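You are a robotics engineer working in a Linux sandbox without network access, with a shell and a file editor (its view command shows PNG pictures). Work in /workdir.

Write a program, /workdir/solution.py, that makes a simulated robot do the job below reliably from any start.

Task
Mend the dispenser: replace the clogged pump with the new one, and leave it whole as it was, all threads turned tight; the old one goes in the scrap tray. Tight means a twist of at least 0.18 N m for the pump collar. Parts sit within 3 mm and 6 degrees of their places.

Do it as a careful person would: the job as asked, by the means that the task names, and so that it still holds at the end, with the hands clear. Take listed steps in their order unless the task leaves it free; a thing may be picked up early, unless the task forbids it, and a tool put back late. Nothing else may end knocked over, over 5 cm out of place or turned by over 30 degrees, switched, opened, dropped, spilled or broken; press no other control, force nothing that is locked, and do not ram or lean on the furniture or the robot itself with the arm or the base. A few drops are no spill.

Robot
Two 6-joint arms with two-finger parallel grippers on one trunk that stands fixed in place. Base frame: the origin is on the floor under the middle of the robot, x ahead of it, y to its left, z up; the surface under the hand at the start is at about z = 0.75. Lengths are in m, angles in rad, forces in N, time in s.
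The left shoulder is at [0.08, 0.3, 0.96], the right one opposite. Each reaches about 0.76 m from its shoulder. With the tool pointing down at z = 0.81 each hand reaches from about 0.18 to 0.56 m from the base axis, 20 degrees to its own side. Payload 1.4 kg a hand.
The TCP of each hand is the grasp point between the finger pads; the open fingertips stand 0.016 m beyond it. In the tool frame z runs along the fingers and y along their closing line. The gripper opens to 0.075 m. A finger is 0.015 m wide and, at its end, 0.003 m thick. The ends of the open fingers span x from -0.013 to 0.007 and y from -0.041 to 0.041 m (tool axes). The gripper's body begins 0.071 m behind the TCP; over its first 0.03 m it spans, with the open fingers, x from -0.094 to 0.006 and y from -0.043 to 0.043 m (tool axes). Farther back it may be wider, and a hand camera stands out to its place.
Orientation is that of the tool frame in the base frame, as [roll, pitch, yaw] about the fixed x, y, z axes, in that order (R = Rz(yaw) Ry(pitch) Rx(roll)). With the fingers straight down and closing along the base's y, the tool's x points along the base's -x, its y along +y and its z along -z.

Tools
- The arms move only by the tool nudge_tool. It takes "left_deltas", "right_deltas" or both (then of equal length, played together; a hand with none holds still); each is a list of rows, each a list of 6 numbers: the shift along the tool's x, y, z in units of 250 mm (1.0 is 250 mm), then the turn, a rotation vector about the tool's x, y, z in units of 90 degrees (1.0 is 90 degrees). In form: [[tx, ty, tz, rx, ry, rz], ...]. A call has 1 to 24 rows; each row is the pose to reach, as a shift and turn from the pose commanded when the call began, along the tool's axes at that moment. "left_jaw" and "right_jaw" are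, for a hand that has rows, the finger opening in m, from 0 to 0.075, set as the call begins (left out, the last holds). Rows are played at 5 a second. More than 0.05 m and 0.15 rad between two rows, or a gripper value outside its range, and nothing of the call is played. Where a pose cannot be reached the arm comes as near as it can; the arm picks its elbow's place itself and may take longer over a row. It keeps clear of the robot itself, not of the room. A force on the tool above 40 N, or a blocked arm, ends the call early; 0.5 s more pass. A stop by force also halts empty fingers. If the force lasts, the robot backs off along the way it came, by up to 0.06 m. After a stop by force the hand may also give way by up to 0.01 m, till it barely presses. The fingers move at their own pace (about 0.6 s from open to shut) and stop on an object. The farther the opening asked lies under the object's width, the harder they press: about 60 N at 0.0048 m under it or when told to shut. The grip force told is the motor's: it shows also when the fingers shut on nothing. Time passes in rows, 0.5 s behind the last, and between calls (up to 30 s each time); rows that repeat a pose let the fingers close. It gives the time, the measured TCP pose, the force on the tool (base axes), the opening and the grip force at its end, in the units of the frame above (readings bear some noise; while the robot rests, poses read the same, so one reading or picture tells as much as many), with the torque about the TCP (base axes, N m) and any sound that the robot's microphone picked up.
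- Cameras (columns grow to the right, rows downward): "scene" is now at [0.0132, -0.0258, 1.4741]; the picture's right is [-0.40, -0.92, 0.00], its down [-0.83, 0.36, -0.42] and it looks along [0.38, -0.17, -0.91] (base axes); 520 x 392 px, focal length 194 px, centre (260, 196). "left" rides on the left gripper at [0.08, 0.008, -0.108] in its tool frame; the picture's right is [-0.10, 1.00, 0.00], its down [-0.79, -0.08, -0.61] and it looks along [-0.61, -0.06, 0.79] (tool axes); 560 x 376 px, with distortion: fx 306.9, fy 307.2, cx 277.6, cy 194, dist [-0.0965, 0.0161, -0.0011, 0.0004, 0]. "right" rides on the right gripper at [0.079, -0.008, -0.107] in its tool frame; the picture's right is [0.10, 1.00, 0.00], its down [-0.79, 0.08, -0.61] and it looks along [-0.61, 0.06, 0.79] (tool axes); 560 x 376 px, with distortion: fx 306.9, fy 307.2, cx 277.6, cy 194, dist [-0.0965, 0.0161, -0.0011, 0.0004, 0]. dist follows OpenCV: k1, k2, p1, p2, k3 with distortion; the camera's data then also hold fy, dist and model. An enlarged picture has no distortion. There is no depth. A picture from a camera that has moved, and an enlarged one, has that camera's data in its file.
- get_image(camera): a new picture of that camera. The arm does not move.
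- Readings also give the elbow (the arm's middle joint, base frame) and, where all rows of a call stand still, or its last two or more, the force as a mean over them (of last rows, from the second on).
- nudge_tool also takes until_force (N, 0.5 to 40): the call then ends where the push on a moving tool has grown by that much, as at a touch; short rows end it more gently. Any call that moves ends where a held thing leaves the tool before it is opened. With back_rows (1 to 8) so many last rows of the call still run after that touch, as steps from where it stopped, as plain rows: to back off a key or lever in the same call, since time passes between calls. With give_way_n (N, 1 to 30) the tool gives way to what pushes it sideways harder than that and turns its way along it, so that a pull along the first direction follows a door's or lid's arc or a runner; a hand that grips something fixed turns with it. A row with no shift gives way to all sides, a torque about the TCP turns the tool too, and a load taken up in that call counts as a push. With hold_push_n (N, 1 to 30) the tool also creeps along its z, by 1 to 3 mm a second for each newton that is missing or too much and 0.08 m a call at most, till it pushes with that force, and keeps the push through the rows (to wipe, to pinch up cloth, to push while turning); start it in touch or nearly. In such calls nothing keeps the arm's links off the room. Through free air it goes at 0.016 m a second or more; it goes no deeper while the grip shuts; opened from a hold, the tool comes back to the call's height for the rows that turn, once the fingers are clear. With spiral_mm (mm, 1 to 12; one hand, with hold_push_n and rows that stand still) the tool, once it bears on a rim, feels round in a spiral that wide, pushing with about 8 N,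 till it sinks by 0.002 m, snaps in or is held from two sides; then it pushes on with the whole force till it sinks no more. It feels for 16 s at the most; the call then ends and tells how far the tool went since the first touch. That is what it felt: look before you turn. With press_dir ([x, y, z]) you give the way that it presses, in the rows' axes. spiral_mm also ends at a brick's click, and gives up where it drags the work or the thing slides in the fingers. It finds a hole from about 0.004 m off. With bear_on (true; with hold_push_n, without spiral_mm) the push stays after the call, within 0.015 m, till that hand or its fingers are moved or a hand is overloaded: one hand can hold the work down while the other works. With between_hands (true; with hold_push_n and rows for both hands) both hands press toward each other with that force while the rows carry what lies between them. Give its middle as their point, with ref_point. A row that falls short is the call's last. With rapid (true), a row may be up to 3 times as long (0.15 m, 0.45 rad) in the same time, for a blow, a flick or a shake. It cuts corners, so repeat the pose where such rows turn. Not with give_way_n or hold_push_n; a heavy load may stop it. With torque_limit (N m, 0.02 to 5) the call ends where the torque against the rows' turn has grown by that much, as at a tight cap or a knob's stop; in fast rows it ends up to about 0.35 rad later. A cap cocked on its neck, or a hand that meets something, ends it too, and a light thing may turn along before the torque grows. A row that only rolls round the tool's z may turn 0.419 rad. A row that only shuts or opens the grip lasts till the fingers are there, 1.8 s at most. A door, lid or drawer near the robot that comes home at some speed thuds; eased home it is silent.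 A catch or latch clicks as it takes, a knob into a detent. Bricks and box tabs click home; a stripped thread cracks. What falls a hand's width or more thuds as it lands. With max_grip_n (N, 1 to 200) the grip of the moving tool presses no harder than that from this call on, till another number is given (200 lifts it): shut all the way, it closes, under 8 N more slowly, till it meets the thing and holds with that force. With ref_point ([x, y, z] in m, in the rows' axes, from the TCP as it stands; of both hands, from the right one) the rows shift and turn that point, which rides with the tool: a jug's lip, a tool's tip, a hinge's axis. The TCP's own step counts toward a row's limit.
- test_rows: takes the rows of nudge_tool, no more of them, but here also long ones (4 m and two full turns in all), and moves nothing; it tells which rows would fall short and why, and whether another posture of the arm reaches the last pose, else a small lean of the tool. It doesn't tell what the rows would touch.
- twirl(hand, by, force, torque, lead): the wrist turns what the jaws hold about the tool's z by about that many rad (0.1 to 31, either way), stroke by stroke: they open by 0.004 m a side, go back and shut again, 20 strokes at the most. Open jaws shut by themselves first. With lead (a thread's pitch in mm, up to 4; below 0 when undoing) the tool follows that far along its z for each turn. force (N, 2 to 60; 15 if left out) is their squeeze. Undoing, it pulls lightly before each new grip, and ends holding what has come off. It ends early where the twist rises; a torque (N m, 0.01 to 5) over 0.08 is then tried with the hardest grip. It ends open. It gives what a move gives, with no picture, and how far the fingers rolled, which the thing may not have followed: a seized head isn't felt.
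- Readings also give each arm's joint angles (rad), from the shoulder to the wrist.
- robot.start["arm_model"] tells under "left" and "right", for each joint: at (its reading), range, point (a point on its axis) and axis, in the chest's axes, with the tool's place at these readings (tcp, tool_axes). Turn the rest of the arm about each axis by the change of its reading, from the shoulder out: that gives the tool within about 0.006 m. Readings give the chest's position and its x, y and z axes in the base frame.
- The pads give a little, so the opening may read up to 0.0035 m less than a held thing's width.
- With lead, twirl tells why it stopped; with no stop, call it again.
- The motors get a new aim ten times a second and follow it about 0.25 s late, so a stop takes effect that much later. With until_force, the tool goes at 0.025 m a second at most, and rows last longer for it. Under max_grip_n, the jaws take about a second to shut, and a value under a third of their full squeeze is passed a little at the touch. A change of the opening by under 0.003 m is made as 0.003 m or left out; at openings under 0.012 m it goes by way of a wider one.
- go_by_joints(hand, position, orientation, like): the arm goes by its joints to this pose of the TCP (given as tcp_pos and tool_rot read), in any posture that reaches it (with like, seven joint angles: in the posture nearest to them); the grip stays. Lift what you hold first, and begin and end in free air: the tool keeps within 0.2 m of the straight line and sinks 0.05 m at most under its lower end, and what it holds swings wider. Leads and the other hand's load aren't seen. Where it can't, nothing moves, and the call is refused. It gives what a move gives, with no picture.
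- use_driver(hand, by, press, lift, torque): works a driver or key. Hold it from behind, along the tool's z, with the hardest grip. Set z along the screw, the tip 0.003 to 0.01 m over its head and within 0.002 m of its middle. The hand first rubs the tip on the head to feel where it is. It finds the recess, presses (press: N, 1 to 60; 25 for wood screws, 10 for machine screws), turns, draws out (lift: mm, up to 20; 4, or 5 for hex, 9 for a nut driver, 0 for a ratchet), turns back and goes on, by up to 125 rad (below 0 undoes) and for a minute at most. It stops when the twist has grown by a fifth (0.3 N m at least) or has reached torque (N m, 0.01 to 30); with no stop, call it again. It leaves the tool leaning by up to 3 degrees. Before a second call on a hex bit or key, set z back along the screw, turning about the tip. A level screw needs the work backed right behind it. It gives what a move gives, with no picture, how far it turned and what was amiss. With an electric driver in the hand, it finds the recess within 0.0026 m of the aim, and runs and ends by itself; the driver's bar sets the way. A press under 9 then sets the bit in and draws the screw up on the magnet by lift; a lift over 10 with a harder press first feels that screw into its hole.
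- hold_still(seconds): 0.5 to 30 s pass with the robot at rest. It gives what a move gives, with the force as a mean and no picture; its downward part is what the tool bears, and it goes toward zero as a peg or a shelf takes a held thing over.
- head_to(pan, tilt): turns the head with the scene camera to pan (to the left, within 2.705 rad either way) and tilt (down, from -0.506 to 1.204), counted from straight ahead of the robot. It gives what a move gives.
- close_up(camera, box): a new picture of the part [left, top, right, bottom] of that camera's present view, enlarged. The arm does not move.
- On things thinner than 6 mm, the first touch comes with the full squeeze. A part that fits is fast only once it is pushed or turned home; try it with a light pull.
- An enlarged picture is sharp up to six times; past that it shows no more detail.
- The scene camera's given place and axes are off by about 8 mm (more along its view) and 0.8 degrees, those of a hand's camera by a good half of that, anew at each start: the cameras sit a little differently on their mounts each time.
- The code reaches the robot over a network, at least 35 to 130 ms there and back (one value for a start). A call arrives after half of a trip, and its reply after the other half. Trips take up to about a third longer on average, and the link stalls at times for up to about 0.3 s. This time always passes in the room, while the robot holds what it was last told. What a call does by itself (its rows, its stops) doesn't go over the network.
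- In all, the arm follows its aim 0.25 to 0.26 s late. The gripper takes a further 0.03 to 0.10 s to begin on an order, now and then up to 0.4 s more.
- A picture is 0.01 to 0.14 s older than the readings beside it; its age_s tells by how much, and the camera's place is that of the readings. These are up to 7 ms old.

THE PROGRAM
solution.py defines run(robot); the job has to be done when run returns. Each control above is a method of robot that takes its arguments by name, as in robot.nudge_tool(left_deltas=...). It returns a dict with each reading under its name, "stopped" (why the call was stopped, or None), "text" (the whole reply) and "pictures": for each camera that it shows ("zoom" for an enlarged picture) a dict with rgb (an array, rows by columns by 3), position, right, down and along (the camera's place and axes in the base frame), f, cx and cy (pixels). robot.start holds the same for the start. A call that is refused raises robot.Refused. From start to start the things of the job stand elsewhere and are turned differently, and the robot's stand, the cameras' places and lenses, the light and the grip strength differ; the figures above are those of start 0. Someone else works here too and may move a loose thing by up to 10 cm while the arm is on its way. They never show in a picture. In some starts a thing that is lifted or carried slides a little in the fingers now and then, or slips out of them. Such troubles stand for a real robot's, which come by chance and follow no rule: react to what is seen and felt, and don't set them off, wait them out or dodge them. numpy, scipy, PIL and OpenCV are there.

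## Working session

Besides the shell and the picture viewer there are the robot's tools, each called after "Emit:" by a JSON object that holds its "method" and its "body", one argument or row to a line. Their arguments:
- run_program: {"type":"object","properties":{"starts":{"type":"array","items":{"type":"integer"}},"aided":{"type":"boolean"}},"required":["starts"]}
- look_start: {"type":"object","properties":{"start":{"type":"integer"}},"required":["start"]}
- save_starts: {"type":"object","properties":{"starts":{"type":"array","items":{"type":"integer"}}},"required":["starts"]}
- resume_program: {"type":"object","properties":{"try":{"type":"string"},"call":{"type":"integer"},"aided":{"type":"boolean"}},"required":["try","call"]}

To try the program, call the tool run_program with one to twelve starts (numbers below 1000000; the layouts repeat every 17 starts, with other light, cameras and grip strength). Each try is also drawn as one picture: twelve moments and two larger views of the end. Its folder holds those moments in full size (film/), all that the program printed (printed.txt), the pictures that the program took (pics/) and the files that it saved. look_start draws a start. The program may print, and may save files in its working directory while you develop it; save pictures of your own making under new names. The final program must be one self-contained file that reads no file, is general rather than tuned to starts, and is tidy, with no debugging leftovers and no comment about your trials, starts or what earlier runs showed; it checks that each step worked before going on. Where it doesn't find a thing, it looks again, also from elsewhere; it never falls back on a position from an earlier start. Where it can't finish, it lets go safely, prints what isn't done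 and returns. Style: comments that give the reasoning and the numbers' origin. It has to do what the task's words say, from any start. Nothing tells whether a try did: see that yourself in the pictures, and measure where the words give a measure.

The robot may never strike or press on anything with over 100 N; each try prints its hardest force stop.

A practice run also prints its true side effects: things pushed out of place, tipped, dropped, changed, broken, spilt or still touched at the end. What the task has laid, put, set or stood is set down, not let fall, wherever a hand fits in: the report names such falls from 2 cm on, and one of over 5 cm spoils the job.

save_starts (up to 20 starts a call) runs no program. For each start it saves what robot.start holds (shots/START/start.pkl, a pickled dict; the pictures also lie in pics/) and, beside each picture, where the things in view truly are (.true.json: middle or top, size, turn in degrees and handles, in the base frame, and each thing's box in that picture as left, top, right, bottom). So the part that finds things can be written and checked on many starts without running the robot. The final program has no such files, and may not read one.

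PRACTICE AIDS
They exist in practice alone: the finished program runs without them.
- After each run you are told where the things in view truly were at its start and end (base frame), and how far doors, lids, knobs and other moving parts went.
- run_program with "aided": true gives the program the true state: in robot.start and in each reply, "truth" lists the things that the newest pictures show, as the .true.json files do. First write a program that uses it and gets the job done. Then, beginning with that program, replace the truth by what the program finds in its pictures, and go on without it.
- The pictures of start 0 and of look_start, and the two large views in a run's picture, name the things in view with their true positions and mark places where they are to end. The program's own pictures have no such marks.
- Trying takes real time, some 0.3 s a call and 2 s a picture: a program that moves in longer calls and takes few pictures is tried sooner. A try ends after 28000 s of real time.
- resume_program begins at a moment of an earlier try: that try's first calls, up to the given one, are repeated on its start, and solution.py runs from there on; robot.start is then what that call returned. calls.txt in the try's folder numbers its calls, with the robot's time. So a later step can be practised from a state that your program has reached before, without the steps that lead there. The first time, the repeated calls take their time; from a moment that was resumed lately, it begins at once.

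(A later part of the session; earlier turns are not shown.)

```bash
cd /workdir; cat src/50_space* src/60_rig* src/70_scout*
```

```text
# ------------------------------------------------------------------- space

ROOMY = 0.025  # m: more room than this round a hand is no better


def best(options, room, least=-np.inf, complaint=None):
    """Of (cost, option) pairs, the option whose room less its cost is greatest, if it has the least room needed."""
    top, choice = -np.inf, None
    for cost, option in sorted(options, key=lambda pair: pair[0]):
        if ROOMY - cost <= top:
            break
        has = room(option)
        if has >= least and has - cost > top:
            top, choice = has - cost, option
    if choice is None:
        raise NoRoom(complaint)
    return choice


class Space:
    """Where a hand can go: its reach, the table, and what stands on it."""

    CELL = 0.005
    CELLS = lattice(np.arange(0, 0.85, CELL), np.arange(-0.7, 0.7, CELL), [TABLE_Z])[:, :, 0]
    SPECK = np.ones((4, 4), np.uint8)  # knots and stains are under 2 cm across
    CLUTTER_TOP = TABLE_Z + 0.28  # things that are not known count as tall as the leaflet
    # The plate that carries the arms and the arms' feet, as far out as the robot refuses rows there, and 1 cm
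    # more for what the hand is off its readings.
    ROBOT = [(box((-200, 175), (-410, 410), (600, 855)), np.eye(4))] + [
        (lathe((855, 90), (1000, 90), x=60), shift(y=y)) for y in (-0.3, 0.3)]

    def __init__(self, world):
        self.world = world
        self.to_edge = self.to_clutter = np.ones(self.CELLS.shape[:2])
        self.bumps = []  # places where a thing would not go down to the table

    def hidden(self, camera, bulk, margin=0.0):
        """The cells of the table that lie behind these solids for a camera."""
        eye, cells = self.world.camera(camera)[:3, 3], self.CELLS.reshape(-1, 3)
        masks = [solid.hides(apply(inv(T), eye), apply(inv(T), cells), -margin) for solid, T in bulk]
        return np.any(masks, 0).reshape(self.CELLS.shape[:2])

    def glance(self, camera, view):
        """Cell by cell: the colour in a picture, whether that is on the table, and whether a known thing hides it."""
        world = self.world
        pixels = view.pixels(apply(inv(world.camera(camera)), self.CELLS))
        rgb = view.colours(pixels)
        wood = np.uint8(view.holds(pixels) & (likeness("wood", rgb) > 0.5))
        _, labels, stats, _ = cv2.connectedComponentsWithStats(cv2.morphologyEx(wood, cv2.MORPH_OPEN, self.SPECK))
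        if len(stats) < 2:
            raise Trouble("the table is not in sight")
        top = np.uint8(labels == 1 + stats[1:, cv2.CC_STAT_AREA].argmax())
        table = cv2.fillConvexPoly(np.zeros_like(top), cv2.convexHull(cv2.findNonZero(top)), 1)
        # Of its own hand a camera sees only the fingers and their rack.
        bulk = [pair for name in [*world.things, *HANDS] for pair in world.bulk(name)[:3 if name == camera else None]]
        return rgb, table, self.hidden(camera, bulk, 0.01)

    def chart(self, view):
        """Maps the table from the scene camera: what is neither wood nor a known thing is clutter."""
        rgb, table, known = self.glance("scene", view)
        clutter = cv2.morphologyEx(table * (likeness("wood", rgb) < 0.5) * ~known, cv2.MORPH_OPEN, self.SPECK)
        # Where it is on both sides of a known thing, it goes on behind that.
        clutter |= known * cv2.morphologyEx(clutter, cv2.MORPH_CLOSE, np.ones((1, 31), np.uint8))
        distance = lambda mask: self.CELL * cv2.distanceTransform(mask, cv2.DIST_L2, 5)
        self.to_edge, self.to_clutter = distance(table), distance(1 - clutter) - distance(clutter)

    def patches(self, camera, view, name, turned):
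        """Where a lost part may be: for each new patch on the table, the frames in which it would look like that.

        turned: the attitudes that it may have."""
        rgb, table, known = self.glance(camera, view)
        free = (table > 0) & ~known & (self.to_edge > 0) & (self.to_clutter > 0.015)
        yellow = np.log((rgb[..., 1] + 4) / (rgb[..., 2] + 4))
        odd = free & (yellow < 0.75 * np.median(yellow[table > 0]))  # even the clear cover is a third less yellow than wood
        count, labels = cv2.connectedComponents(cv2.morphologyEx(np.uint8(odd), cv2.MORPH_OPEN, self.SPECK[:2, :2]))
        eye, thickest = self.world.camera(camera)[:3, 3], SHAPES[name][1 if "pump" in name else 0].middle
        last, found = self.world.pose(name), []
        for patch in (labels == k for k in range(1, count) if (labels == k).sum() > 6):
            centre, tries = self.CELLS[patch].mean(0), []
            for T in turned:
                T = resting(name, spin(yaw_of(last)) @ T)
                middle = apply(T, thickest)
                T = shift(*centre + (eye - centre) * (middle - centre)[2] / (eye - centre)[2] - middle) @ T
                outline = free & self.hidden(camera, bulk_at(name, T))
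                tries.append(((outline & patch).sum() / (outline | patch).sum(), T))
            top = max(overlap for overlap, _ in tries)
            near = 1 / (1 + (norm((centre - last[:3, 3])[:2]) / 0.3) ** 2)  # it is moved 0.1 m, or rolls a little farther
            found.append((top * near, [T for overlap, T in tries if overlap > 0.6 * top]))
        found.sort(key=lambda entry: -entry[0])
        return [frames for top, frames in found[:3] if top > max(0.2, 0.6 * found[0][0])]

    def read_map(self, chart, points):
        index = np.round((np.asarray(points)[..., :2] - self.CELLS[0, 0, :2]) / self.CELL).astype(int)
        return chart[tuple(np.moveaxis(np.clip(index, 0, np.array(chart.shape) - 1), -1, 0))]

    def gap(self, points, obstacles):
        clutter = self.read_map(self.to_clutter, points[points[:, 2] < self.CLUTTER_TOP])
        return min([clutter.min(initial=0.05)] + [solid.gap(T, points) for solid, T in obstacles])

    def obstacles(self, skip):
        names = [name for name in [*self.world.things, *HANDS] if name not in skip]
        return self.ROBOT + [pair for name in names for pair in self.world.bulk(name)]

    def footing(self, name, T, obstacles):
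        """The room round a thing that is to be set down at T, less 15 mm for what its neighbours may be off."""
        points = skin(bulk_at(name, T))
        return min(self.gap(points, obstacles) - 0.015, self.read_map(self.to_edge, points).min() - 0.01,
                   *(norm((T[:3, 3] - bump)[:2]) - 0.03 for bump in self.bumps))

    def rooms(self, hand, frames, opening, skip=()):
        """The room (m) that a hand has in each frame, with what it holds; less near the end of its reach.

        skip: names that don't count as obstacles."""
        world = self.world
        load = world.family(hand)
        obstacles = self.obstacles([*load, *skip])
        own = skin(hand_bulk(np.eye(4), opening))
        points = np.vstack([own, apply(inv(world.pose(hand)), world.skin(*load[1:]))])
        for T in frames:
            reach = 0.12 * (world.chains[hand].ease(T) - 0.08)  # the true joints are up to 0.08 rad from the read ones
            placed = apply(T, points)
            yield reach if reach < -0.03 else min(reach, self.gap(placed, obstacles),
                                                  10 * (placed[:len(own), 2].min() - TABLE_Z))

    def room(self, hand, frames, opening, skip=()):
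        """The least of those, as far as it matters."""
        least = ROOMY
        for room in self.rooms(hand, frames, opening, skip):
            least = min(least, room)
            if least < -0.01:
                break
        return least

    def sight(self, hand, T, skip):
        """The room round the line from a hand's camera to its fingers, as far as things block the view."""
        line = apply(T, np.linspace(0.2, 1, 9)[:, None] * self.world.mounts[hand][:3, 3])
        # It can see through the cover, but poorly.
        return min(max(solid.gap(F, line), 0 if solid.clear else -1) for solid, F in self.obstacles([*skip, *HANDS]))

    def route(self, hand, goal, opening, skip=()):
        """Frames to pass through to the goal: straight if that is free, else higher or nearer the shoulder."""
        start, chain = self.world.pose(hand), self.world.chains[hand]
        ends = np.array(list(self.rooms(hand, [start, goal], opening, skip)))
        raised = lambda T, z: shift(z=z - T[2, 3]) @ T

        def drawn_in(T, z):
            heading, lean, _ = angles_of(T)
            ahead = chain.ahead(T[:3, 3])
            position = chain.base * [1, 1, 0] + (0.33 + 0.15 * max(np.sin(lean), 0)) * toward(ahead) + z * UP
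            return tool(position, ahead + wrap(heading - ahead) / 2, np.clip(lean, 20 * DEG, 70 * DEG))

        top = max(start[2, 3], goal[2, 3])
        routes = [(0, [goal])]
        for k, z in enumerate((top, top + 0.04, top + 0.09, top + 0.16)):
            cost = (k + 1) * 0.002
            routes += [(cost, [raised(start, z), raised(goal, z), goal]), (cost, [raised(start, z), goal]),
                       (cost, [raised(goal, z), goal])]
            if self.world.held(hand) != "bottle":
                routes += [(cost + 0.003, [drawn_in(start, z), goal]), (cost + 0.003, [drawn_in(goal, z), goal]),
                           (cost + 0.005, [drawn_in(start, z), drawn_in(goal, z), goal])]

        def worth(stops):
            frames = [T for a, b in zip([start] + stops, stops) for T in chain.line(a, b, 0.025)]
            least = ROOMY
            for T, room in zip(frames, self.rooms(hand, frames, opening, skip)):
                if room < min(*ends, 0.004) - 0.004:
                    return -np.inf
                # Near a tight end no way is roomy, so there it is judged against that end.
                hoped = min(ROOMY, *(ends + 0.25 * norm((np.array([start, goal]) - T)[:, :3, 3])))
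                least = min(least, ROOMY + room - hoped)
            return least

        return best(routes, worth, complaint=f"the {hand} hand has no free way")


# --------------------------------------------------------------------- rig

FREE = np.zeros(3)  # no force on the tool


class Rig:
    """The robot, moved in true coordinates."""

    WIND_UP = 0.055  # m that the command may lead the tool; from 0.06 m the robot takes the arm for blocked
    ROW_UNITS = np.repeat([0.25, np.pi / 2], 3)

    def __init__(self, robot):
        self.robot, self.world = robot, World(robot.start)
        self.space = Space(self.world)
        self.aim = dict(self.world.read)  # the commanded poses, from which rows count
        self.heard = ""

    def call(self, name, **arguments):
        try:
            reply = getattr(self.robot, name)(**arguments)
        except self.robot.Refused as refusal:
            raise Trouble(f"the robot refused {name}: {refusal}")
        self.world.note(reply)
        self.heard += str(reply.get("heard", ""))
        return reply

    def force(self, hand):
        return np.array(self.world.readings[hand + "_contact_force"])

    def rows(self, hand, aims):
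        return {hand + "_deltas": [list(untwist(inv(self.aim[hand]) @ T) / self.ROW_UNITS) for T in aims]}

    def play(self, hand, aims, jaw=None, **options):
        """Commands one pose after the other."""
        if jaw is not None:
            options[hand + "_jaw"] = float(jaw)
        for first in range(0, len(aims), 24):
            part = aims[first:first + 24]
            reply = self.call("nudge_tool", **self.rows(hand, part), **options)
            self.aim[hand] = part[-1]
            if reply["stopped"] or "out of reach" in reply["text"]:
                # A stop leaves both hands commanded to where they are.
                self.aim.update({h: self.world.read[h] for h in (HANDS if reply["stopped"] else [hand])})
                raise Trouble(f"the {hand} hand was stopped: {reply['stopped'] or 'out of reach'}")

    def aim_for(self, hand, goal, load):
        """The command that brings a hand to a true frame.

        load: the force on the tool there, which the soft joints must be wound
        up against. With None they stay wound up as they are."""
        read, now, aim = self.world.as_read(hand, goal), self.world.read[hand], self.aim[hand]
        if load is None:
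            return frame(read[:3, :3] @ now[:3, :3].T @ aim[:3, :3], aim[:3, 3] + read[:3, 3] - now[:3, 3])
        chain = self.world.chains[hand]
        q, _ = chain.solve(read, self.world.q[hand])
        T, _, J = chain.forward(q)
        return read @ inv(T) @ chain.forward(q - J[:3].T @ load / chain.STIFFNESS)[0]

    def move(self, hand, *goals, load=None, pace=0.03, **options):
        """In straight lines through true frames, `pace` metres a row."""
        aims = [self.aim[hand]]
        for goal in goals:
            aims += self.world.chains[hand].line(aims[-1], self.aim_for(hand, goal, load), pace)
        self.play(hand, aims[1:] + aims[-1:] * (2 if len(aims) > 4 else 0), **options)  # a long move rings out

    def edge_to(self, hand, goal, skip=()):
        """A short move. At the end of its reach the hand leans and shifts, but only in the plane between its fingers."""
        heading, lean, roll = angles_of(goal)
        changes = sorted(lattice([0, 0.02, -0.02], np.array([0, 12, -12, 24, -24]) * DEG).reshape(-1, 2),
                         key=lambda change: np.abs(change) @ [1, 0.08])
        for k, (ahead, more) in enumerate(changes):
            T = tool(goal[:3, 3] + ahead * toward(heading), heading, lean + more, roll)
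            if k == 0 or self.space.room(hand, [T], self.world.width(hand), skip) > -3 * MM:
                aims = self.world.chains[hand].line(self.aim[hand], self.aim_for(hand, T, FREE), 0.02)
                if "short" not in self.call("test_rows", **self.rows(hand, aims))["text"]:
                    return self.move(hand, T, load=FREE, pace=0.01)
        raise Trouble(f"the {hand} arm is at the end of its reach")

    def bear(self, hand, load):
        """Stays where it is, under this force on the tool."""
        self.move(hand, self.world.pose(hand), load=load, pace=0.008)

    def settle(self, hand, goal, within=MM):
        """The soft joints stop short, so the rest of the way is asked for again."""
        for _ in range(4):
            now = self.world.pose(hand)
            miss = (goal - now)[:3, 3] * [1, 1, 0.4]  # friction holds the height more loosely
            if norm(miss) < within and norm(untwist(inv(now) @ goal)[3:]) < 15 * within:
                return
            if norm(self.force(hand)) > 14:  # friction and the bottle give up to 10 N
                self.bear(hand, FREE)
                raise Trouble(f"something is in the {hand} hand's way")
            self.move(hand, goal)

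    def travel(self, hand, goal, jaw=None, load=FREE, skip=(), pace=0.03):
        """To a true frame by a free way."""
        opening = max(self.world.width(hand), jaw or 0)
        self.move(hand, *self.space.route(hand, goal, opening, skip), load=load, jaw=jaw, pace=pace)
        if norm(self.world.place(hand) - goal[:3, 3]) > 0.02:
            raise Trouble(f"something holds the {hand} hand back")

    def jaws(self, hand, opening, force=None):
        options = {} if force is None else {"max_grip_n": force}
        self.play(hand, [self.aim[hand]], opening, **options)
        return self.world.width(hand)

    def lower(self, hand, goal, depth=0.012):
        """Down the vertical through a true frame till the hand is held up, `depth` past it at most.

        Returns how far above the frame it stopped. Friction both stalls the joints for a
        while and reads as up to 3 N, so it takes a stall and a push together."""
        above = lambda: self.world.place(hand)[2] - goal[2, 3]
        still, step = 0, 0.004
        while above() > -depth and still < (2 if self.force(hand)[2] > 3 else 12):
            before = above()
            self.move(hand, shift(z=before - step) @ goal, pace=0.004)
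            still = still + 1 if before - above() < 0.35 * step else 0
        return above()


# ------------------------------------------------------------------- scout

def novelty(heading, tried):
    """A cost for looking in much the same direction as before."""
    return sum(0.01 * (1 + np.cos(heading - old)) ** 2 for old in tried)


class Scout(Rig):
    """The robot's eyes."""

    SEEN = 0.42  # share of an outline that lies on edges; where the thing isn't, chance gives up to 0.3
    SURE = 0.62  # below this, a wider search may well find a better place
    FAR = 0.5 * MM, 4 * MM, 15 * MM  # how far a thing is taken to have moved unseen, at each wider search

    def __init__(self, robot):
        super().__init__(robot)
        self.astray = {"scrap", "spares", "bottle"}  # things that have to be looked for
        self.fallen = set()  # parts that may not be upright any more
        self.lenses = {camera: View(picture) for camera, picture in robot.start["pictures"].items()}

    def whole_picture(self, camera):
        return self.world.note_view(camera, View(self.call("get_image", camera=camera)["pictures"][camera]))

    def picture(self, camera, points, margin):
        """A picture, enlarged to some points of the room and `margin` metres round them."""
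        lens, points = self.lenses[camera], apply(inv(self.world.camera(camera)), points)
        pixels, pad = lens.pixels(points), lens.f * margin / max(points[:, 2].min(), 0.05)
        low, high = np.clip([pixels.min(0) - pad, pixels.max(0) + pad], 0, lens.size)
        size = lens.size * np.clip(((high - low) / lens.size).max(), 1 / 6 if camera == "scene" else 1 / 3, 1)
        if size[0] > 0.85 * lens.size[0]:
            return self.whole_picture(camera)
        corner = np.clip((low + high - size) / 2, 0, lens.size - size)
        box = [int(v) for v in np.r_[corner, corner + size]]
        return self.world.note_view(camera, View(self.call("close_up", camera=camera, box=box)["pictures"]["zoom"]))

    def see(self, camera, *names, around=None, margin=0.012):
        """Looks at things and all that is on them. Returns the fit if they are there, give or take a little.

        around: points to enlarge the picture to, if not to all of these things."""
        world = self.world
        roots = list(dict.fromkeys(map(world.root, names)))
        names = [name for root in roots for name in world.family(root)]
        view = self.picture(camera, world.skin(*names) if around is None else around, margin)
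        tries, known, doubted = [], world.P, Counter()
        for far in self.FAR:
            world.P = known.copy()
            if camera in HANDS:  # the gears' play, and the picture's age
                world.loosen(camera + " rest", min(far, 3 * MM) * np.repeat([1, 4], 3))
            for root in roots:
                world.shake(root, self.FAR[doubted[root]])
            fit, basis = world.match(camera, view, names)
            if len(tries) < 2 or fit.found > self.SURE:  # so wide a search always finds something
                tries.append((fit.score - 3 * sum(doubted.values()), world.P, fit, basis))
            poor = [root for root in roots if fit.share[root] < self.SURE]
            if not poor:
                break
            doubted.update(poor)
        _, world.P, fit, basis = max(tries, key=lambda entry: entry[0])
        if fit.found < self.SEEN or fit.score < 6:
            world.P = known
            return None
        world.accept(fit, basis)
        return fit

    def must_see(self, camera, name, *more, **options):
        """As see; the second picture, if one is needed, is a wider one."""
        fit = self.see(camera, name, *more, **options) or self.see(camera, name, *more, margin=0.04)
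        if not fit:
            if self.world.parent(self.world.root(name)) is None:
                self.astray.add(self.world.root(name))
            raise Trouble(f"the {name} is not where it was")
        return fit

    def choose(self, camera, name, suspects, least=SEEN):
        """Tries a thing in several places. Keeps the best and returns its frame, if one is good.

        suspects: (picture, parent, frame, doubt) of each."""
        world, tries = self.world, []
        with world.supposing():
            for view, *place in suspects:
                world.put(name, *place)
                fit, basis = world.match(camera, view, world.family(name))
                if min(fit.found, fit.share[name]) > least and fit.gain[name] > 6:
                    tries.append((fit.gain[name] - 0.5 * fit.z @ fit.z, place, fit, basis))
        if not tries:
            return None
        _, place, fit, basis = max(tries, key=lambda entry: entry[0])
        world.put(name, *place)
        world.accept(fit, basis)
        self.astray.discard(name)
        return place[1]

    def table_picture(self):
        """The part of the table that the hands reach, and a little more."""
        self.call("head_to", pan=0, tilt=1.1)
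        self.whole_picture("scene")  # for where the camera is now
        return self.picture("scene", lattice([0.17, 0.7], [-0.62, 0.56], [TABLE_Z]).reshape(-1, 3), 0)

    def on_table(self, camera, overview, name):
        """Suspects for a lost thing, picked by colour, each place in a picture that is enlarged to it."""
        world, places = self.world, []
        if SHAPES[name][0].colour:
            for T in likely_places(overview, world.camera(camera), name):
                if name == "bottle":  # of a square's four like turns, the last known one is kept
                    off = yaw_of(world.pose(name)) - yaw_of(T)
                    T = T @ spin(off - wrap(off, np.pi / 2))
                places.append([T @ spin(turn * DEG) for turn in range(-45, 45, 15)])  # a fit mends 8 degrees
        else:
            places = self.space.patches(camera, overview, name, list(attitudes(name)) if name in self.fallen else [tip(0)])
        for frames in places:
            view = self.picture(camera, skin([pair for T in frames for pair in bulk_at(name, T)]), 0.04)
            # The height is left loose at first: an outline that is 1 % too large would put it 7 mm too near.
            yield from ((view, None, T, doubt(10, 5, 0.5, 8)) for T in frames)

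    def fallen_back(self, camera, name):
        """Suspects for a part that may have dropped onto the bottle or into the block that it was over."""
        world, last = self.world, self.world.pose(name)
        for parent, z in (("bottle", SEAT.get(name)), ("spares", SPARE_SEAT if name == "new pump" else None)):
            if z and norm((last - world.pose(parent))[:2, 3]) < 0.04 and (fit := self.see(camera, parent, margin=0.06)):
                turn = spin(yaw_of(last) - yaw_of(world.pose(parent)))
                yield from ((fit.view, parent, shift(z=z + more) @ turn, doubt(1, 3, 3, 5)) for more in (0, 0.01))

    def in_scrap(self, camera):
        """Suspects for the old pump in the scrap tray."""
        fit = self.see(camera, "scrap")
        sigma = np.array([2 * MM, 0.01, 0.012, 8 * DEG, DEG, DEG])  # it lies with its x down
        return [(fit.view, "scrap", lying_in_scrap(0, y, turn * DEG), sigma) for turn in range(0, 360, 15) if fit
                for y in ((-0.025, 0, 0.025) if abs(wrap(turn, 180)) <= 15 else (0,))]

    def locate(self, camera, overview, name):
        """Looks for a lost thing wherever it may be. Tells whether it was found."""
        suspects = [*self.on_table(camera, overview, name), *self.fallen_back(camera, name)]
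        T = self.choose(camera, name, suspects + (self.in_scrap(camera) if name == "old pump" else []))
        if T is not None and self.world.parent(name) is None:
            self.world.loosen(name, doubt(3, 3, 0, 2))
            self.world.rests(name, T)
        return T is not None

    def lookouts(self, place):
        """Takes a hand, high over all things, to one side of a place after the other. Yields the hand."""
        tried = [bearing(place)]  # the head's camera has looked that way
        for _ in range(3):
            options = [(novelty(heading, tried), (hand, tool([*(place - distance * toward(heading))[:2], 1.05], heading, lean)))
                       for hand in HANDS if not self.world.held(hand) for heading in np.arange(0, 360, 15) * DEG
                       for distance, lean in ((0.11, 0), (0.2, 15 * DEG), (0.3, 25 * DEG))]
            hand, goal = best(options, lambda option: self.space.room(option[0], option[1:], 0.075), 0,
                              "there is no other side to look from")
            tried.append(angles_of(goal)[0])
            self.travel(hand, goal, jaw=0.075)
            yield hand
```

```bash
cd /workdir; cat src/80_handler*; sed -n 1,200p src/85_mender*
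```

```text
# ----------------------------------------------------------------- handler

# The jaws' opening on the way in and out, what they read on the thing (m), and their squeeze (N).
Grip = namedtuple("Grip", "opening width force")
GRIPS = {"bottle": Grip(0.075, 0.0575, 40), "cover": Grip(0.066, 0.052, 30), "head": Grip(0.04, 0.021, 25),
         "collar": Grip(0.048, 0.037, 45), "old pump": Grip(0.024, 0.007, 15), "new pump": Grip(0.024, 0.007, 15)}
BOTTLE_WEIGHT = 4.5  # N; the parts weigh next to nothing


def grip_frame(name, T, heading, lean):
    """The tool frame for taking a thing that rests at T. The fingertips reach 16 mm past the TCP."""
    if tumbled(T):  # with the fingertips 6 mm past its axis; the head below its nozzle, a pump by its stem
        up = {"cover": 50, "collar": 9, "head": 4}.get(name, 127)
        return back(tool(apply(T, up * MM * UP), heading, lean), 0.01)
    if name == "bottle":  # high enough for the camera to clear the table, short enough to clear the cover
        up, short = 76, 12 + 0.6 * (78 - lean / DEG)
    elif "pump" in name:  # by the stem, with the fingers' lowest corner 3 mm over the boss
        up, short = 118 + 16 * np.cos(lean) + 6 * np.sin(lean), 6.4 * np.sin(lean)
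    else:  # the small parts as low as leaves 4 mm under the fingertips
        up, short = 72 if name == "cover" else 20, 0.25 * max(lean / DEG - 22, 0)
    return tool(apply(T, up * MM * UP) - short * MM * toward(heading), heading, lean)


def ways_to_right(name, T, anyhow):
    """As ways_to_take, for a part that lies on its side or stands on its top.

    Close to the table the hand can lean from -35 to 48 degrees, so one carry tips a part by nearly a right angle."""
    along = bearing(T[:3, 2])  # where its top points
    if tilt_of(T) > 135 * DEG:
        headings = np.arange(0, 360, 15) * DEG
        useful = [(heading, lean) for heading in headings for lean in (48, -35)]
    else:
        headings = along, along + np.pi
        # A pump is then held as if it had been taken from the side. Leaning back, a finger would meet the nozzle.
        useful = [(along, lean) for lean in {"old pump": (-14, -22), "new pump": (-30, -22), "head": ()}.get(name, (-35, -28))]
        useful += [(along + np.pi, lean) for lean in (48, 42) if "pump" not in name]
    ways = [(0, way) for way in useful if anyhow or "pump" in name]
    ways += [(ROOMY + abs(lean) * 0.1 * MM, (heading, lean)) for heading in headings for lean in range(-24, 49, 12)
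             if anyhow and (lean >= 0 or name != "head")]
    return [(cost, heading, lean * DEG) for cost, (heading, lean) in ways]


def ways_to_take(name, T, anyhow):
    """(cost, heading, lean) of the grips on a thing that rests at T.

    anyhow: also those that serve only to set a part down again, in a better place or attitude."""
    if tumbled(T):
        return ways_to_right(name, T, anyhow)
    round_about = [(0, heading * DEG) for heading in range(0, 360, 15)]
    if name == "bottle":  # by its flat sides
        headings, leans = [(0, yaw_of(T) + k * np.pi / 2) for k in range(4)], (78, 68, 58)
    elif name == "head":  # with the nozzle between the fingers
        # Toward the camera it stands clear of them; the other way it has room only within 15 degrees.
        headings = [(abs(off) * 0.15 * MM, yaw_of(T) + (end + off) * DEG)
                    for end, offs in ((90, range(-36, 37, 12)), (-90, (-12, 0, 12))) for off in offs]
        leans = 12, 22, 0
    else:
        # At 12 degrees an upright push runs through the wrist, so the soft joints don't tilt the hand.
        # The collar is taken square for the wrist to roll it, the old pump from the side to be laid down.
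        headings = round_about
        leans = {"cover": (12, 22), "collar": (0, 8), "old pump": (70, 62), "new pump": (20, 30, 40, 50)}[name]
    if anyhow:
        leans = 12, 24, 0, 36, -12, 46, -24
    return [(cost + k * 3 * MM, heading, lean * DEG) for cost, heading in headings for k, lean in enumerate(leans)]


class Handler(Scout):
    """Takes things, carries them and sets them down."""

    def __init__(self, robot):
        super().__init__(robot)
        self.fingers_at = dict.fromkeys(HANDS)  # the thing that is between a hand's fingers, gripped or not

    def rest(self, hand):
        """To the side and up, where the hand hides nothing of the table from the scene camera."""
        side = 1 if hand == "left" else -1
        if self.fingers_at[hand] and self.world.held(hand) in (None, "bottle"):
            raise Trouble(f"the {hand} hand is not clear of the {self.fingers_at[hand]}")
        # With a part in it, the hand stays over the table.
        options = [(0.1 * (x + y), tool([0.26 + x, (0.42 - y) * side, 1.0], 30 * DEG * side, 25 * DEG))
                   for x in (0, 0.04, 0.08) for y in (0, 0.04, 0.08)]
        inland = lambda T: min(self.space.read_map(self.space.to_edge, T[:3, 3]) - 0.03, ROOMY)
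        self.travel(hand, best(options, inland) if self.world.held(hand) else options[0][1])
        self.feel(hand)

    def awkward(self, hand, T):
        """A small cost for headings that take the wrist from its middle."""
        return 2 * MM * abs(wrap(angles_of(T)[0] - self.world.chains[hand].ahead(T[:3, 3])))

    def grip_room(self, hand, name, goal, lift=0.02, skip=()):
        """The room for going in to a grip, for lifting from there, and for the camera to see it."""
        frames, skip = [goal, back(goal, 0.035), shift(z=lift) @ goal], [*skip, *self.world.family(self.world.root(name))]
        room = self.space.sight(hand, goal, skip) + 5 * MM
        if name == "bottle":  # far out, the arm can't be wound up enough to lift it
            room = min(room, self.WIND_UP - BOTTLE_WEIGHT * self.world.chains[hand].softness(frames[2]))
        return room if room < 0 else min(room, self.space.room(hand, frames, GRIPS[name].opening, skip))

    def choose_grip(self, hands, name, ends=(), anyhow=False):
        """The roomiest (hand, tool frame, end) for a thing.

        ends: (cost, frame) pairs; the grip must also serve with the thing at one of these."""
        T, lift, options = self.world.pose(name), self.way_up(name), []
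        for hand in (hand for hand in hands if not self.world.held(hand)):
            for cost, heading, lean in ways_to_take(name, T, anyhow):
                goal = grip_frame(name, T, heading, lean)
                options += [(cost + more + self.awkward(hand, goal) + self.awkward(hand, end @ inv(T) @ goal),
                             (hand, goal, end)) for more, end in ends or [(0, T)]]

        def worth(option):
            hand, goal, end = option
            room = self.grip_room(hand, name, goal, lift)
            return min(room, self.grip_room(hand, name, end @ inv(T) @ goal)) if ends and room > 0 else room

        return best(options, worth, 0, f"there is no room to take the {name}")

    def stance(self, hand, goal, opening, distance):
        """A frame about so far before a grip, from which the camera sees the thing."""
        heading, lean, _ = angles_of(goal)
        options = [(abs(more) * 0.15 * MM + 0.02 * abs(1 - part),
                    back(tool(goal[:3, 3], heading, lean + more * DEG), part * distance))
                   for more in (0, -12, 12, -24, 24, -36) for part in (1, 0.75, 2)]
        return best(options, lambda T: self.space.room(hand, [T], opening), -3 * MM, f"the {hand} hand has no way in")

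    def approach(self, hand, name, goal):
        self.travel(hand, self.stance(hand, goal, GRIPS[name].opening, 0.1), jaw=GRIPS[name].opening)
        self.must_see(hand, name, margin=0.035)

    def take(self, hand, name, goal):
        """Shuts the jaws on a thing, going in by stages and looking at each."""
        world, grip = self.world, GRIPS[name]
        on_it = inv(world.pose(name)) @ goal
        goal = lambda: world.pose(name) @ on_it
        family = world.family(world.root(name))
        if norm(world.place(hand) - goal()[:3, 3]) > 0.075:
            self.approach(hand, name, goal())
        self.travel(hand, self.stance(hand, goal(), grip.opening, 0.045), jaw=grip.opening, pace=0.015)
        self.must_see(hand, name)
        self.move(hand, back(goal(), 0.03), pace=0.01)
        self.see(hand, name, around=world.skin(name))
        self.settle(hand, back(goal(), 0.028), 1.5 * MM)
        if self.space.room(hand, [goal()], grip.opening, family) < -3 * MM:
            raise Trouble(f"there is no room at the {name}")
        self.fingers_at[hand] = name
        for way in (0.02, 0.01, 0):  # in one go, friction would lead it up to 5 mm aside
            self.move(hand, back(goal(), way), pace=0.005)
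        self.see(hand, name, around=world.skin(name))
        self.settle(hand, goal())
        self.shut(hand, name)

    def shut(self, hand, name, force=None):
        grip = GRIPS[name]
        if abs(self.jaws(hand, 0, force or grip.force) - grip.width) > 2.5 * MM:
            raise Trouble(f"the jaws read {self.world.width(hand) / MM:.0f} mm on the {name}")

    def weight(self, hand):
        return -BOTTLE_WEIGHT * UP * (self.world.held(hand) == "bottle")

    def feel(self, hand):
        """Checks by the opening that the hand still has what it took."""
        name = self.world.held(hand)
        if name and self.world.width(hand) < GRIPS[name].width - 3.5 * MM:
            self.world.rehang(name, None)
            self.astray.add(name)
            self.fallen.add(name)
            raise Trouble(f"the {name} slipped out of the {hand} hand")

    def inspect(self, hand):
        """Checks that the hand still has what it took, and sees how that lies in the fingers."""
        self.feel(hand)
        world, name = self.world, self.world.held(hand)
        fit = self.see(hand, name)
        if not fit or fit.found < self.SURE:  # it may have swung between the pads
            view, T = self.picture(hand, world.skin(name), 0.04), world.between(hand, name)
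            swung = [(view, hand, tip(angle * DEG) @ T, doubt(3, 3, 6, 2)) for angle in range(-90, 91, 15) if angle]
            if self.choose(hand, name, swung, self.SURE) is None and not fit:
                self.must_see(hand, name)

    def holding(self, hand, T):
        """The tool frame that brings what the hand holds to T."""
        return T @ inv(self.world.between(hand, self.world.held(hand)))

    def facing(self, hand, T, heading):
        """T turned about the upright so that, with the held thing there, the hand has this heading."""
        turn = heading - angles_of(self.holding(hand, T))[0]
        return frame(rotation(turn * UP) @ T[:3, :3], T[:3, 3])

    def way_up(self, name):
        """How far a thing has to rise to be clear of what it sits in or on."""
        world = self.world
        own, others = world.skin(name), world.skin(*set(world.things) - set(world.family(name)))
        foot = own[own[:, 2].argmin()]
        near = norm(others[:, :2] - world.place(name)[:2]) < norm(own[:, :2] - world.place(name)[:2]).max() + 5 * MM
        return max(others[near, 2].max(initial=0) + 0.012 - foot[2], 0.02)

    def lift(self, hand, start=None):
        """Lifts the held thing clear, up the vertical through the tool frame `start`."""
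        now = self.world.pose(hand)
        start = now if start is None else shift(z=now[2, 3] - start[2, 3]) @ start
        self.move(hand, start, shift(z=self.way_up(self.world.held(hand))) @ start, load=self.weight(hand), pace=0.01)
        self.inspect(hand)

    def bring(self, hand, T, pace=0.03):
        """Carries the held thing to T."""
        self.travel(hand, self.holding(hand, T), load=self.weight(hand), pace=pace)
        self.inspect(hand)
        self.settle(hand, self.holding(hand, T), 2 * MM)

    def open(self, hand, onto=None, load=FREE):
        """Unwinds the soft joints first, or the hand would spring as it lets go. onto: what gets the held thing."""
        with suppress(Trouble):
            self.bear(hand, load)
        if self.world.held(hand):
            self.world.rehang(self.world.held(hand), onto)
        self.jaws(hand, GRIPS[self.fingers_at[hand]].opening)
        self.world.loosen(hand + " rest", doubt(1, 1, 0.4, 0.4))

    def back_off(self, hand):
        self.edge_to(hand, back(self.world.pose(hand), 0.04), self.world.family(self.world.root(self.fingers_at[hand])))
        self.fingers_at[hand] = None

    def set_down(self, hand, T, settled=None):
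        """Sets the held thing on the table at T. settled: the frame that it then tips into, if it does."""
        world, name = self.world, self.world.held(hand)
        self.bring(hand, shift(z=0.025 if name == "bottle" else 0.015) @ T, pace=0.015 if name == "bottle" else 0.03)
        slack = 0.004 + 3 * world.height_doubt(name)
        if abs(self.lower(hand, self.holding(hand, T), slack + 0.004)) > slack:
            self.space.bumps.append(T[:3, 3])
            raise Trouble(f"the {name} does not rest on the table")
        self.feel(hand)
        self.open(hand)
        if settled is not None:
            world.rehang(name, None, inv(T) @ settled)
        world.rests(name, T if settled is None else settled)
        self.see(hand, name)
        self.back_off(hand)
        self.must_see(hand, name)


# ------------------------------------------------------------------ mender

class Mender(Handler):
    """The job. The right hand steadies the bottle from the side, the left one works from above.

    What is still to do follows from where each part is, so after any trouble
    the robot can stand back, look at the table anew and go on."""

    STACK = "new pump", "collar", "head", "cover"
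    PITCH, THREAD = 0.003, 0.009  # m that the collar rises in a turn, and in all till it is free
    # N m as read. The wrist's friction reads up to 0.15, so at TIGHT the collar has 0.3 and more.
    BITES, TIGHT = 0.17, 0.45
    # Heights (m) of a part's foot over the bottle's at which it is lined up:
    # just clear of what it goes over or into, and just above the narrowest place.
    GATES = {"new pump": (0.133, 0.075), "collar": (0.168, 0.131), "head": (0.162,), "cover": (0.175, 0.112)}

    def __init__(self, robot):
        super().__init__(robot)
        self.seats = {name: shift(z=z) for name, z in SEAT.items()}
        self.home, self.steadied, self.fitted, self.searches = None, False, set(), Counter()

    def on_bottle(self, name):
        return self.world.parent(name) == "bottle"

    def rise(self):
        """Straight up, as nothing is known yet of what stands round the hands."""
        for hand in HANDS:
            self.move(hand, tool(self.world.place(hand) + 0.085 * UP, 0, 12 * DEG), load=FREE)

    def survey(self):
        """Stands back and looks for what is not where it was: from the head, and else with the hands' cameras."""
        world = self.world
        for hand in HANDS:
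            self.rest(hand)
        overview = self.table_picture()
        for name in world.things:
            if world.parent(name) is None and (name in self.astray or not self.see("scene", name)):
                self.astray.add(name)
                world.lose(name, world.pose(name))
        lost = [name for name in world.things if name in self.astray]
        for name in lost:
            self.searches[name] += 1  # if it is lost a second time, the head's camera may have erred
            if self.searches[name] > 1 or "pump" in name:
                self.fallen.add(name)
            if self.searches[name] % 2 and self.locate("scene", overview, name):
                continue
            found = any(self.locate(hand, self.whole_picture(hand), name) for hand in self.lookouts(world.place(name)))
            for hand in HANDS:
                self.rest(hand)
            if not (found or self.locate("scene", overview, name) or name == "old pump"):  # the rest can go on without it
                raise Trouble(f"the {name} is not to be seen")
        self.space.chart(overview)
        if "spares" in lost and world.parent("new pump") == "spares":
            # The head's camera errs by up to 3 cm, too much to work beside that tray. A close look mends most of it.
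            with suppress(NoRoom):
                self.approach("left", "new pump", self.choose_grip(["left"], "new pump")[1])
            self.rest("left")
            self.space.chart(overview)

    def proceed(self):
        world = self.world
        if world.parent("old pump") != "scrap" and "old pump" not in self.astray:
            for name in ("cover", "head", "collar"):
                if self.on_bottle(name):
                    self.take_off(name)
                if world.held("left") == name:
                    self.park("left")
            self.scrap_old_pump()
        for name in self.STACK:
            if name not in self.fitted:
                if name != "collar" or not self.on_bottle(name):
                    self.put_on(name)
                if name == "collar":
                    self.screw_on()
                if name == "head":
                    self.aim_nozzle()
                self.check_seat(name)
        self.rest("left")
        self.release()
        self.rest("right")
        if norm(untwist(inv(self.home) @ world.pose("bottle")) * np.repeat([1, 0.05], 3)) > 0.01:
            self.carry_home()
            self.rest("right")

    def withdraw(self):
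        """Takes the hands off the work. They keep the parts that they carry."""
        self.steadied = False
        for hand in HANDS:
            with suppress(Trouble):
                self.feel(hand)
            with suppress(Trouble):
                if self.world.held(hand) == "bottle":
                    self.park(hand)
                elif self.world.held(hand):
                    self.lift(hand)
                elif self.fingers_at[hand]:
                    self.open(hand)
                    self.back_off(hand)
                # Up first, as something may now stand beside the hand.
                above = shift(z=0.06) @ self.world.pose(hand)
                if above[2, 3] < 0.95 and self.space.room(hand, [above], self.world.width(hand)) > 0:
                    self.edge_to(hand, above)
                self.rest(hand)

    def let_go(self, hand):
        """Puts down what a hand still has: properly if it can be, else as low as the hand gets where it is."""
        with suppress(Trouble):
            return self.park(hand)
        name = self.world.held(hand)
        if name:
            T = resting(name, self.world.pose(name))
            with suppress(Trouble):
                self.lower(hand, self.holding(hand, T))
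            self.open(hand)
            self.back_off(hand)

    def work(self):
        """Goes on after each trouble, till the same one has come four times or there were twelve in all."""
        troubles = Counter()
        while max(troubles.values(), default=0) < 4 and sum(troubles.values()) < 12:
            try:
                if not troubles:
                    self.rise()
                self.survey()
                # A part that twice wouldn't go where it should is taken afresh.
                if max(troubles.values(), default=0) == 2 and self.world.held("left") in ("cover", "head", "collar"):
                    self.park("left")
                self.proceed()
                break
            except Trouble as trouble:
                print(f"{trouble}; looking again")
                troubles[str(trouble)] += 1
                self.withdraw()
        for hand in filter(self.world.held, HANDS):
            with suppress(Trouble):
                self.let_go(hand)
                self.rest(hand)
        undone = [f"the {name} is not fitted" for name in self.STACK if name not in self.fitted]
        if self.world.parent("old pump") != "scrap":
            undone.append("the old pump was not seen in the scrap tray")
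        print("not done: " + "; ".join(undone) if undone else "the dispenser is mended")

    # The bottle

    def holder(self, T, heading):
        """The steadying grip: the fingertips end short of the bottle's middle, out of the left hand's way."""
        return shift(*-0.011 * toward(heading)) @ grip_frame("bottle", T, heading, 78 * DEG)

    def work_spot(self, clear_of=None):
        """Where the bottle should stand for both hands to work on it, turned to the holder's heading there."""
        world, space = self.world, self.space
        now, family = world.pose("bottle"), world.family("bottle")
        # Both arms are at their ease a little left of the middle, with the holder pointing away from its shoulder.
        cost = lambda xy, heading: 0.06 * norm(np.subtract(xy, (0.35, 0.07))) + 0.015 * abs(wrap(heading - 35 * DEG))
        options = [(cost(xy, heading), standing(xy, heading)) for heading in np.arange(12.5, 55, 7.5) * DEG
                   for xy in lattice(np.arange(0.33, 0.43, 0.01), np.arange(-0.02, 0.2, 0.01)).reshape(-1, 2)]
        stay = 0.006 if self.home is None else 0.02  # what it is worth not to carry it, and not to carry it again
        options += [(cost(now[:2, 3], yaw_of(T)) - stay, T) for T in (now @ spin(k * np.pi / 2) for k in range(4))]
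        if clear_of:
            options = [(cost, T) for cost, T in options if norm(T[:3, 3] - world.place(clear_of)) > 0.1]
        obstacles = space.obstacles([*family, *HANDS])

        def worth(T):
            room = space.footing("bottle", T, obstacles) + 0.01 * (norm((T - now)[:3, 3]) < MM)
            ahead = world.chains["left"].ahead(T[:3, 3])
            needs = [("left", tool(apply(T, [0, 0, z]), ahead + 30 * DEG, lean * DEG)) for z, lean in ((0.19, 0), (0.27, 25))]
            for hand, pose in needs + [("right", back(self.holder(T, yaw_of(T)), way)) for way in (0, 0.035)]:
                if room > -3 * MM:
                    room = min(room, space.room(hand, [pose], 0.075, [*family, *HANDS]))
            return room

        return best(options, worth, -3 * MM, "there is no place where both hands can work on the bottle")

    def take_bottle(self, hand, goal):
        self.take(hand, "bottle", goal)
        if self.home is None:
            self.home = self.world.pose("bottle")
        self.world.gripped(hand, "bottle")

    def carry_bottle(self, ends):
        """Takes the bottle to one of some (cost, frame) places, with whichever hand can."""
        hand, goal, end = self.choose_grip(HANDS, "bottle", ends)
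        self.take_bottle(hand, goal)
        self.lift(hand)
        self.set_down(hand, end)
        if hand == "left":
            self.rest(hand)

    def carry_to(self, spot):
        self.carry_bottle([(0, spot @ spin(k * np.pi / 2)) for k in range(4)])

    def carry_home(self):
        """Back to where it stood; if the hand has no room there, well within the 5 cm and 30 degrees allowed."""
        offsets = [np.zeros(3)] + [0.02 * toward(angle) for angle in np.arange(0, 360, 60) * DEG]
        self.carry_bottle([(norm(offset) + 0.06 * abs(turn), shift(*offset) @ self.home @ spin(turn))
                           for offset in offsets for turn in (0, -14 * DEG, 14 * DEG)])

    def steady(self):
```

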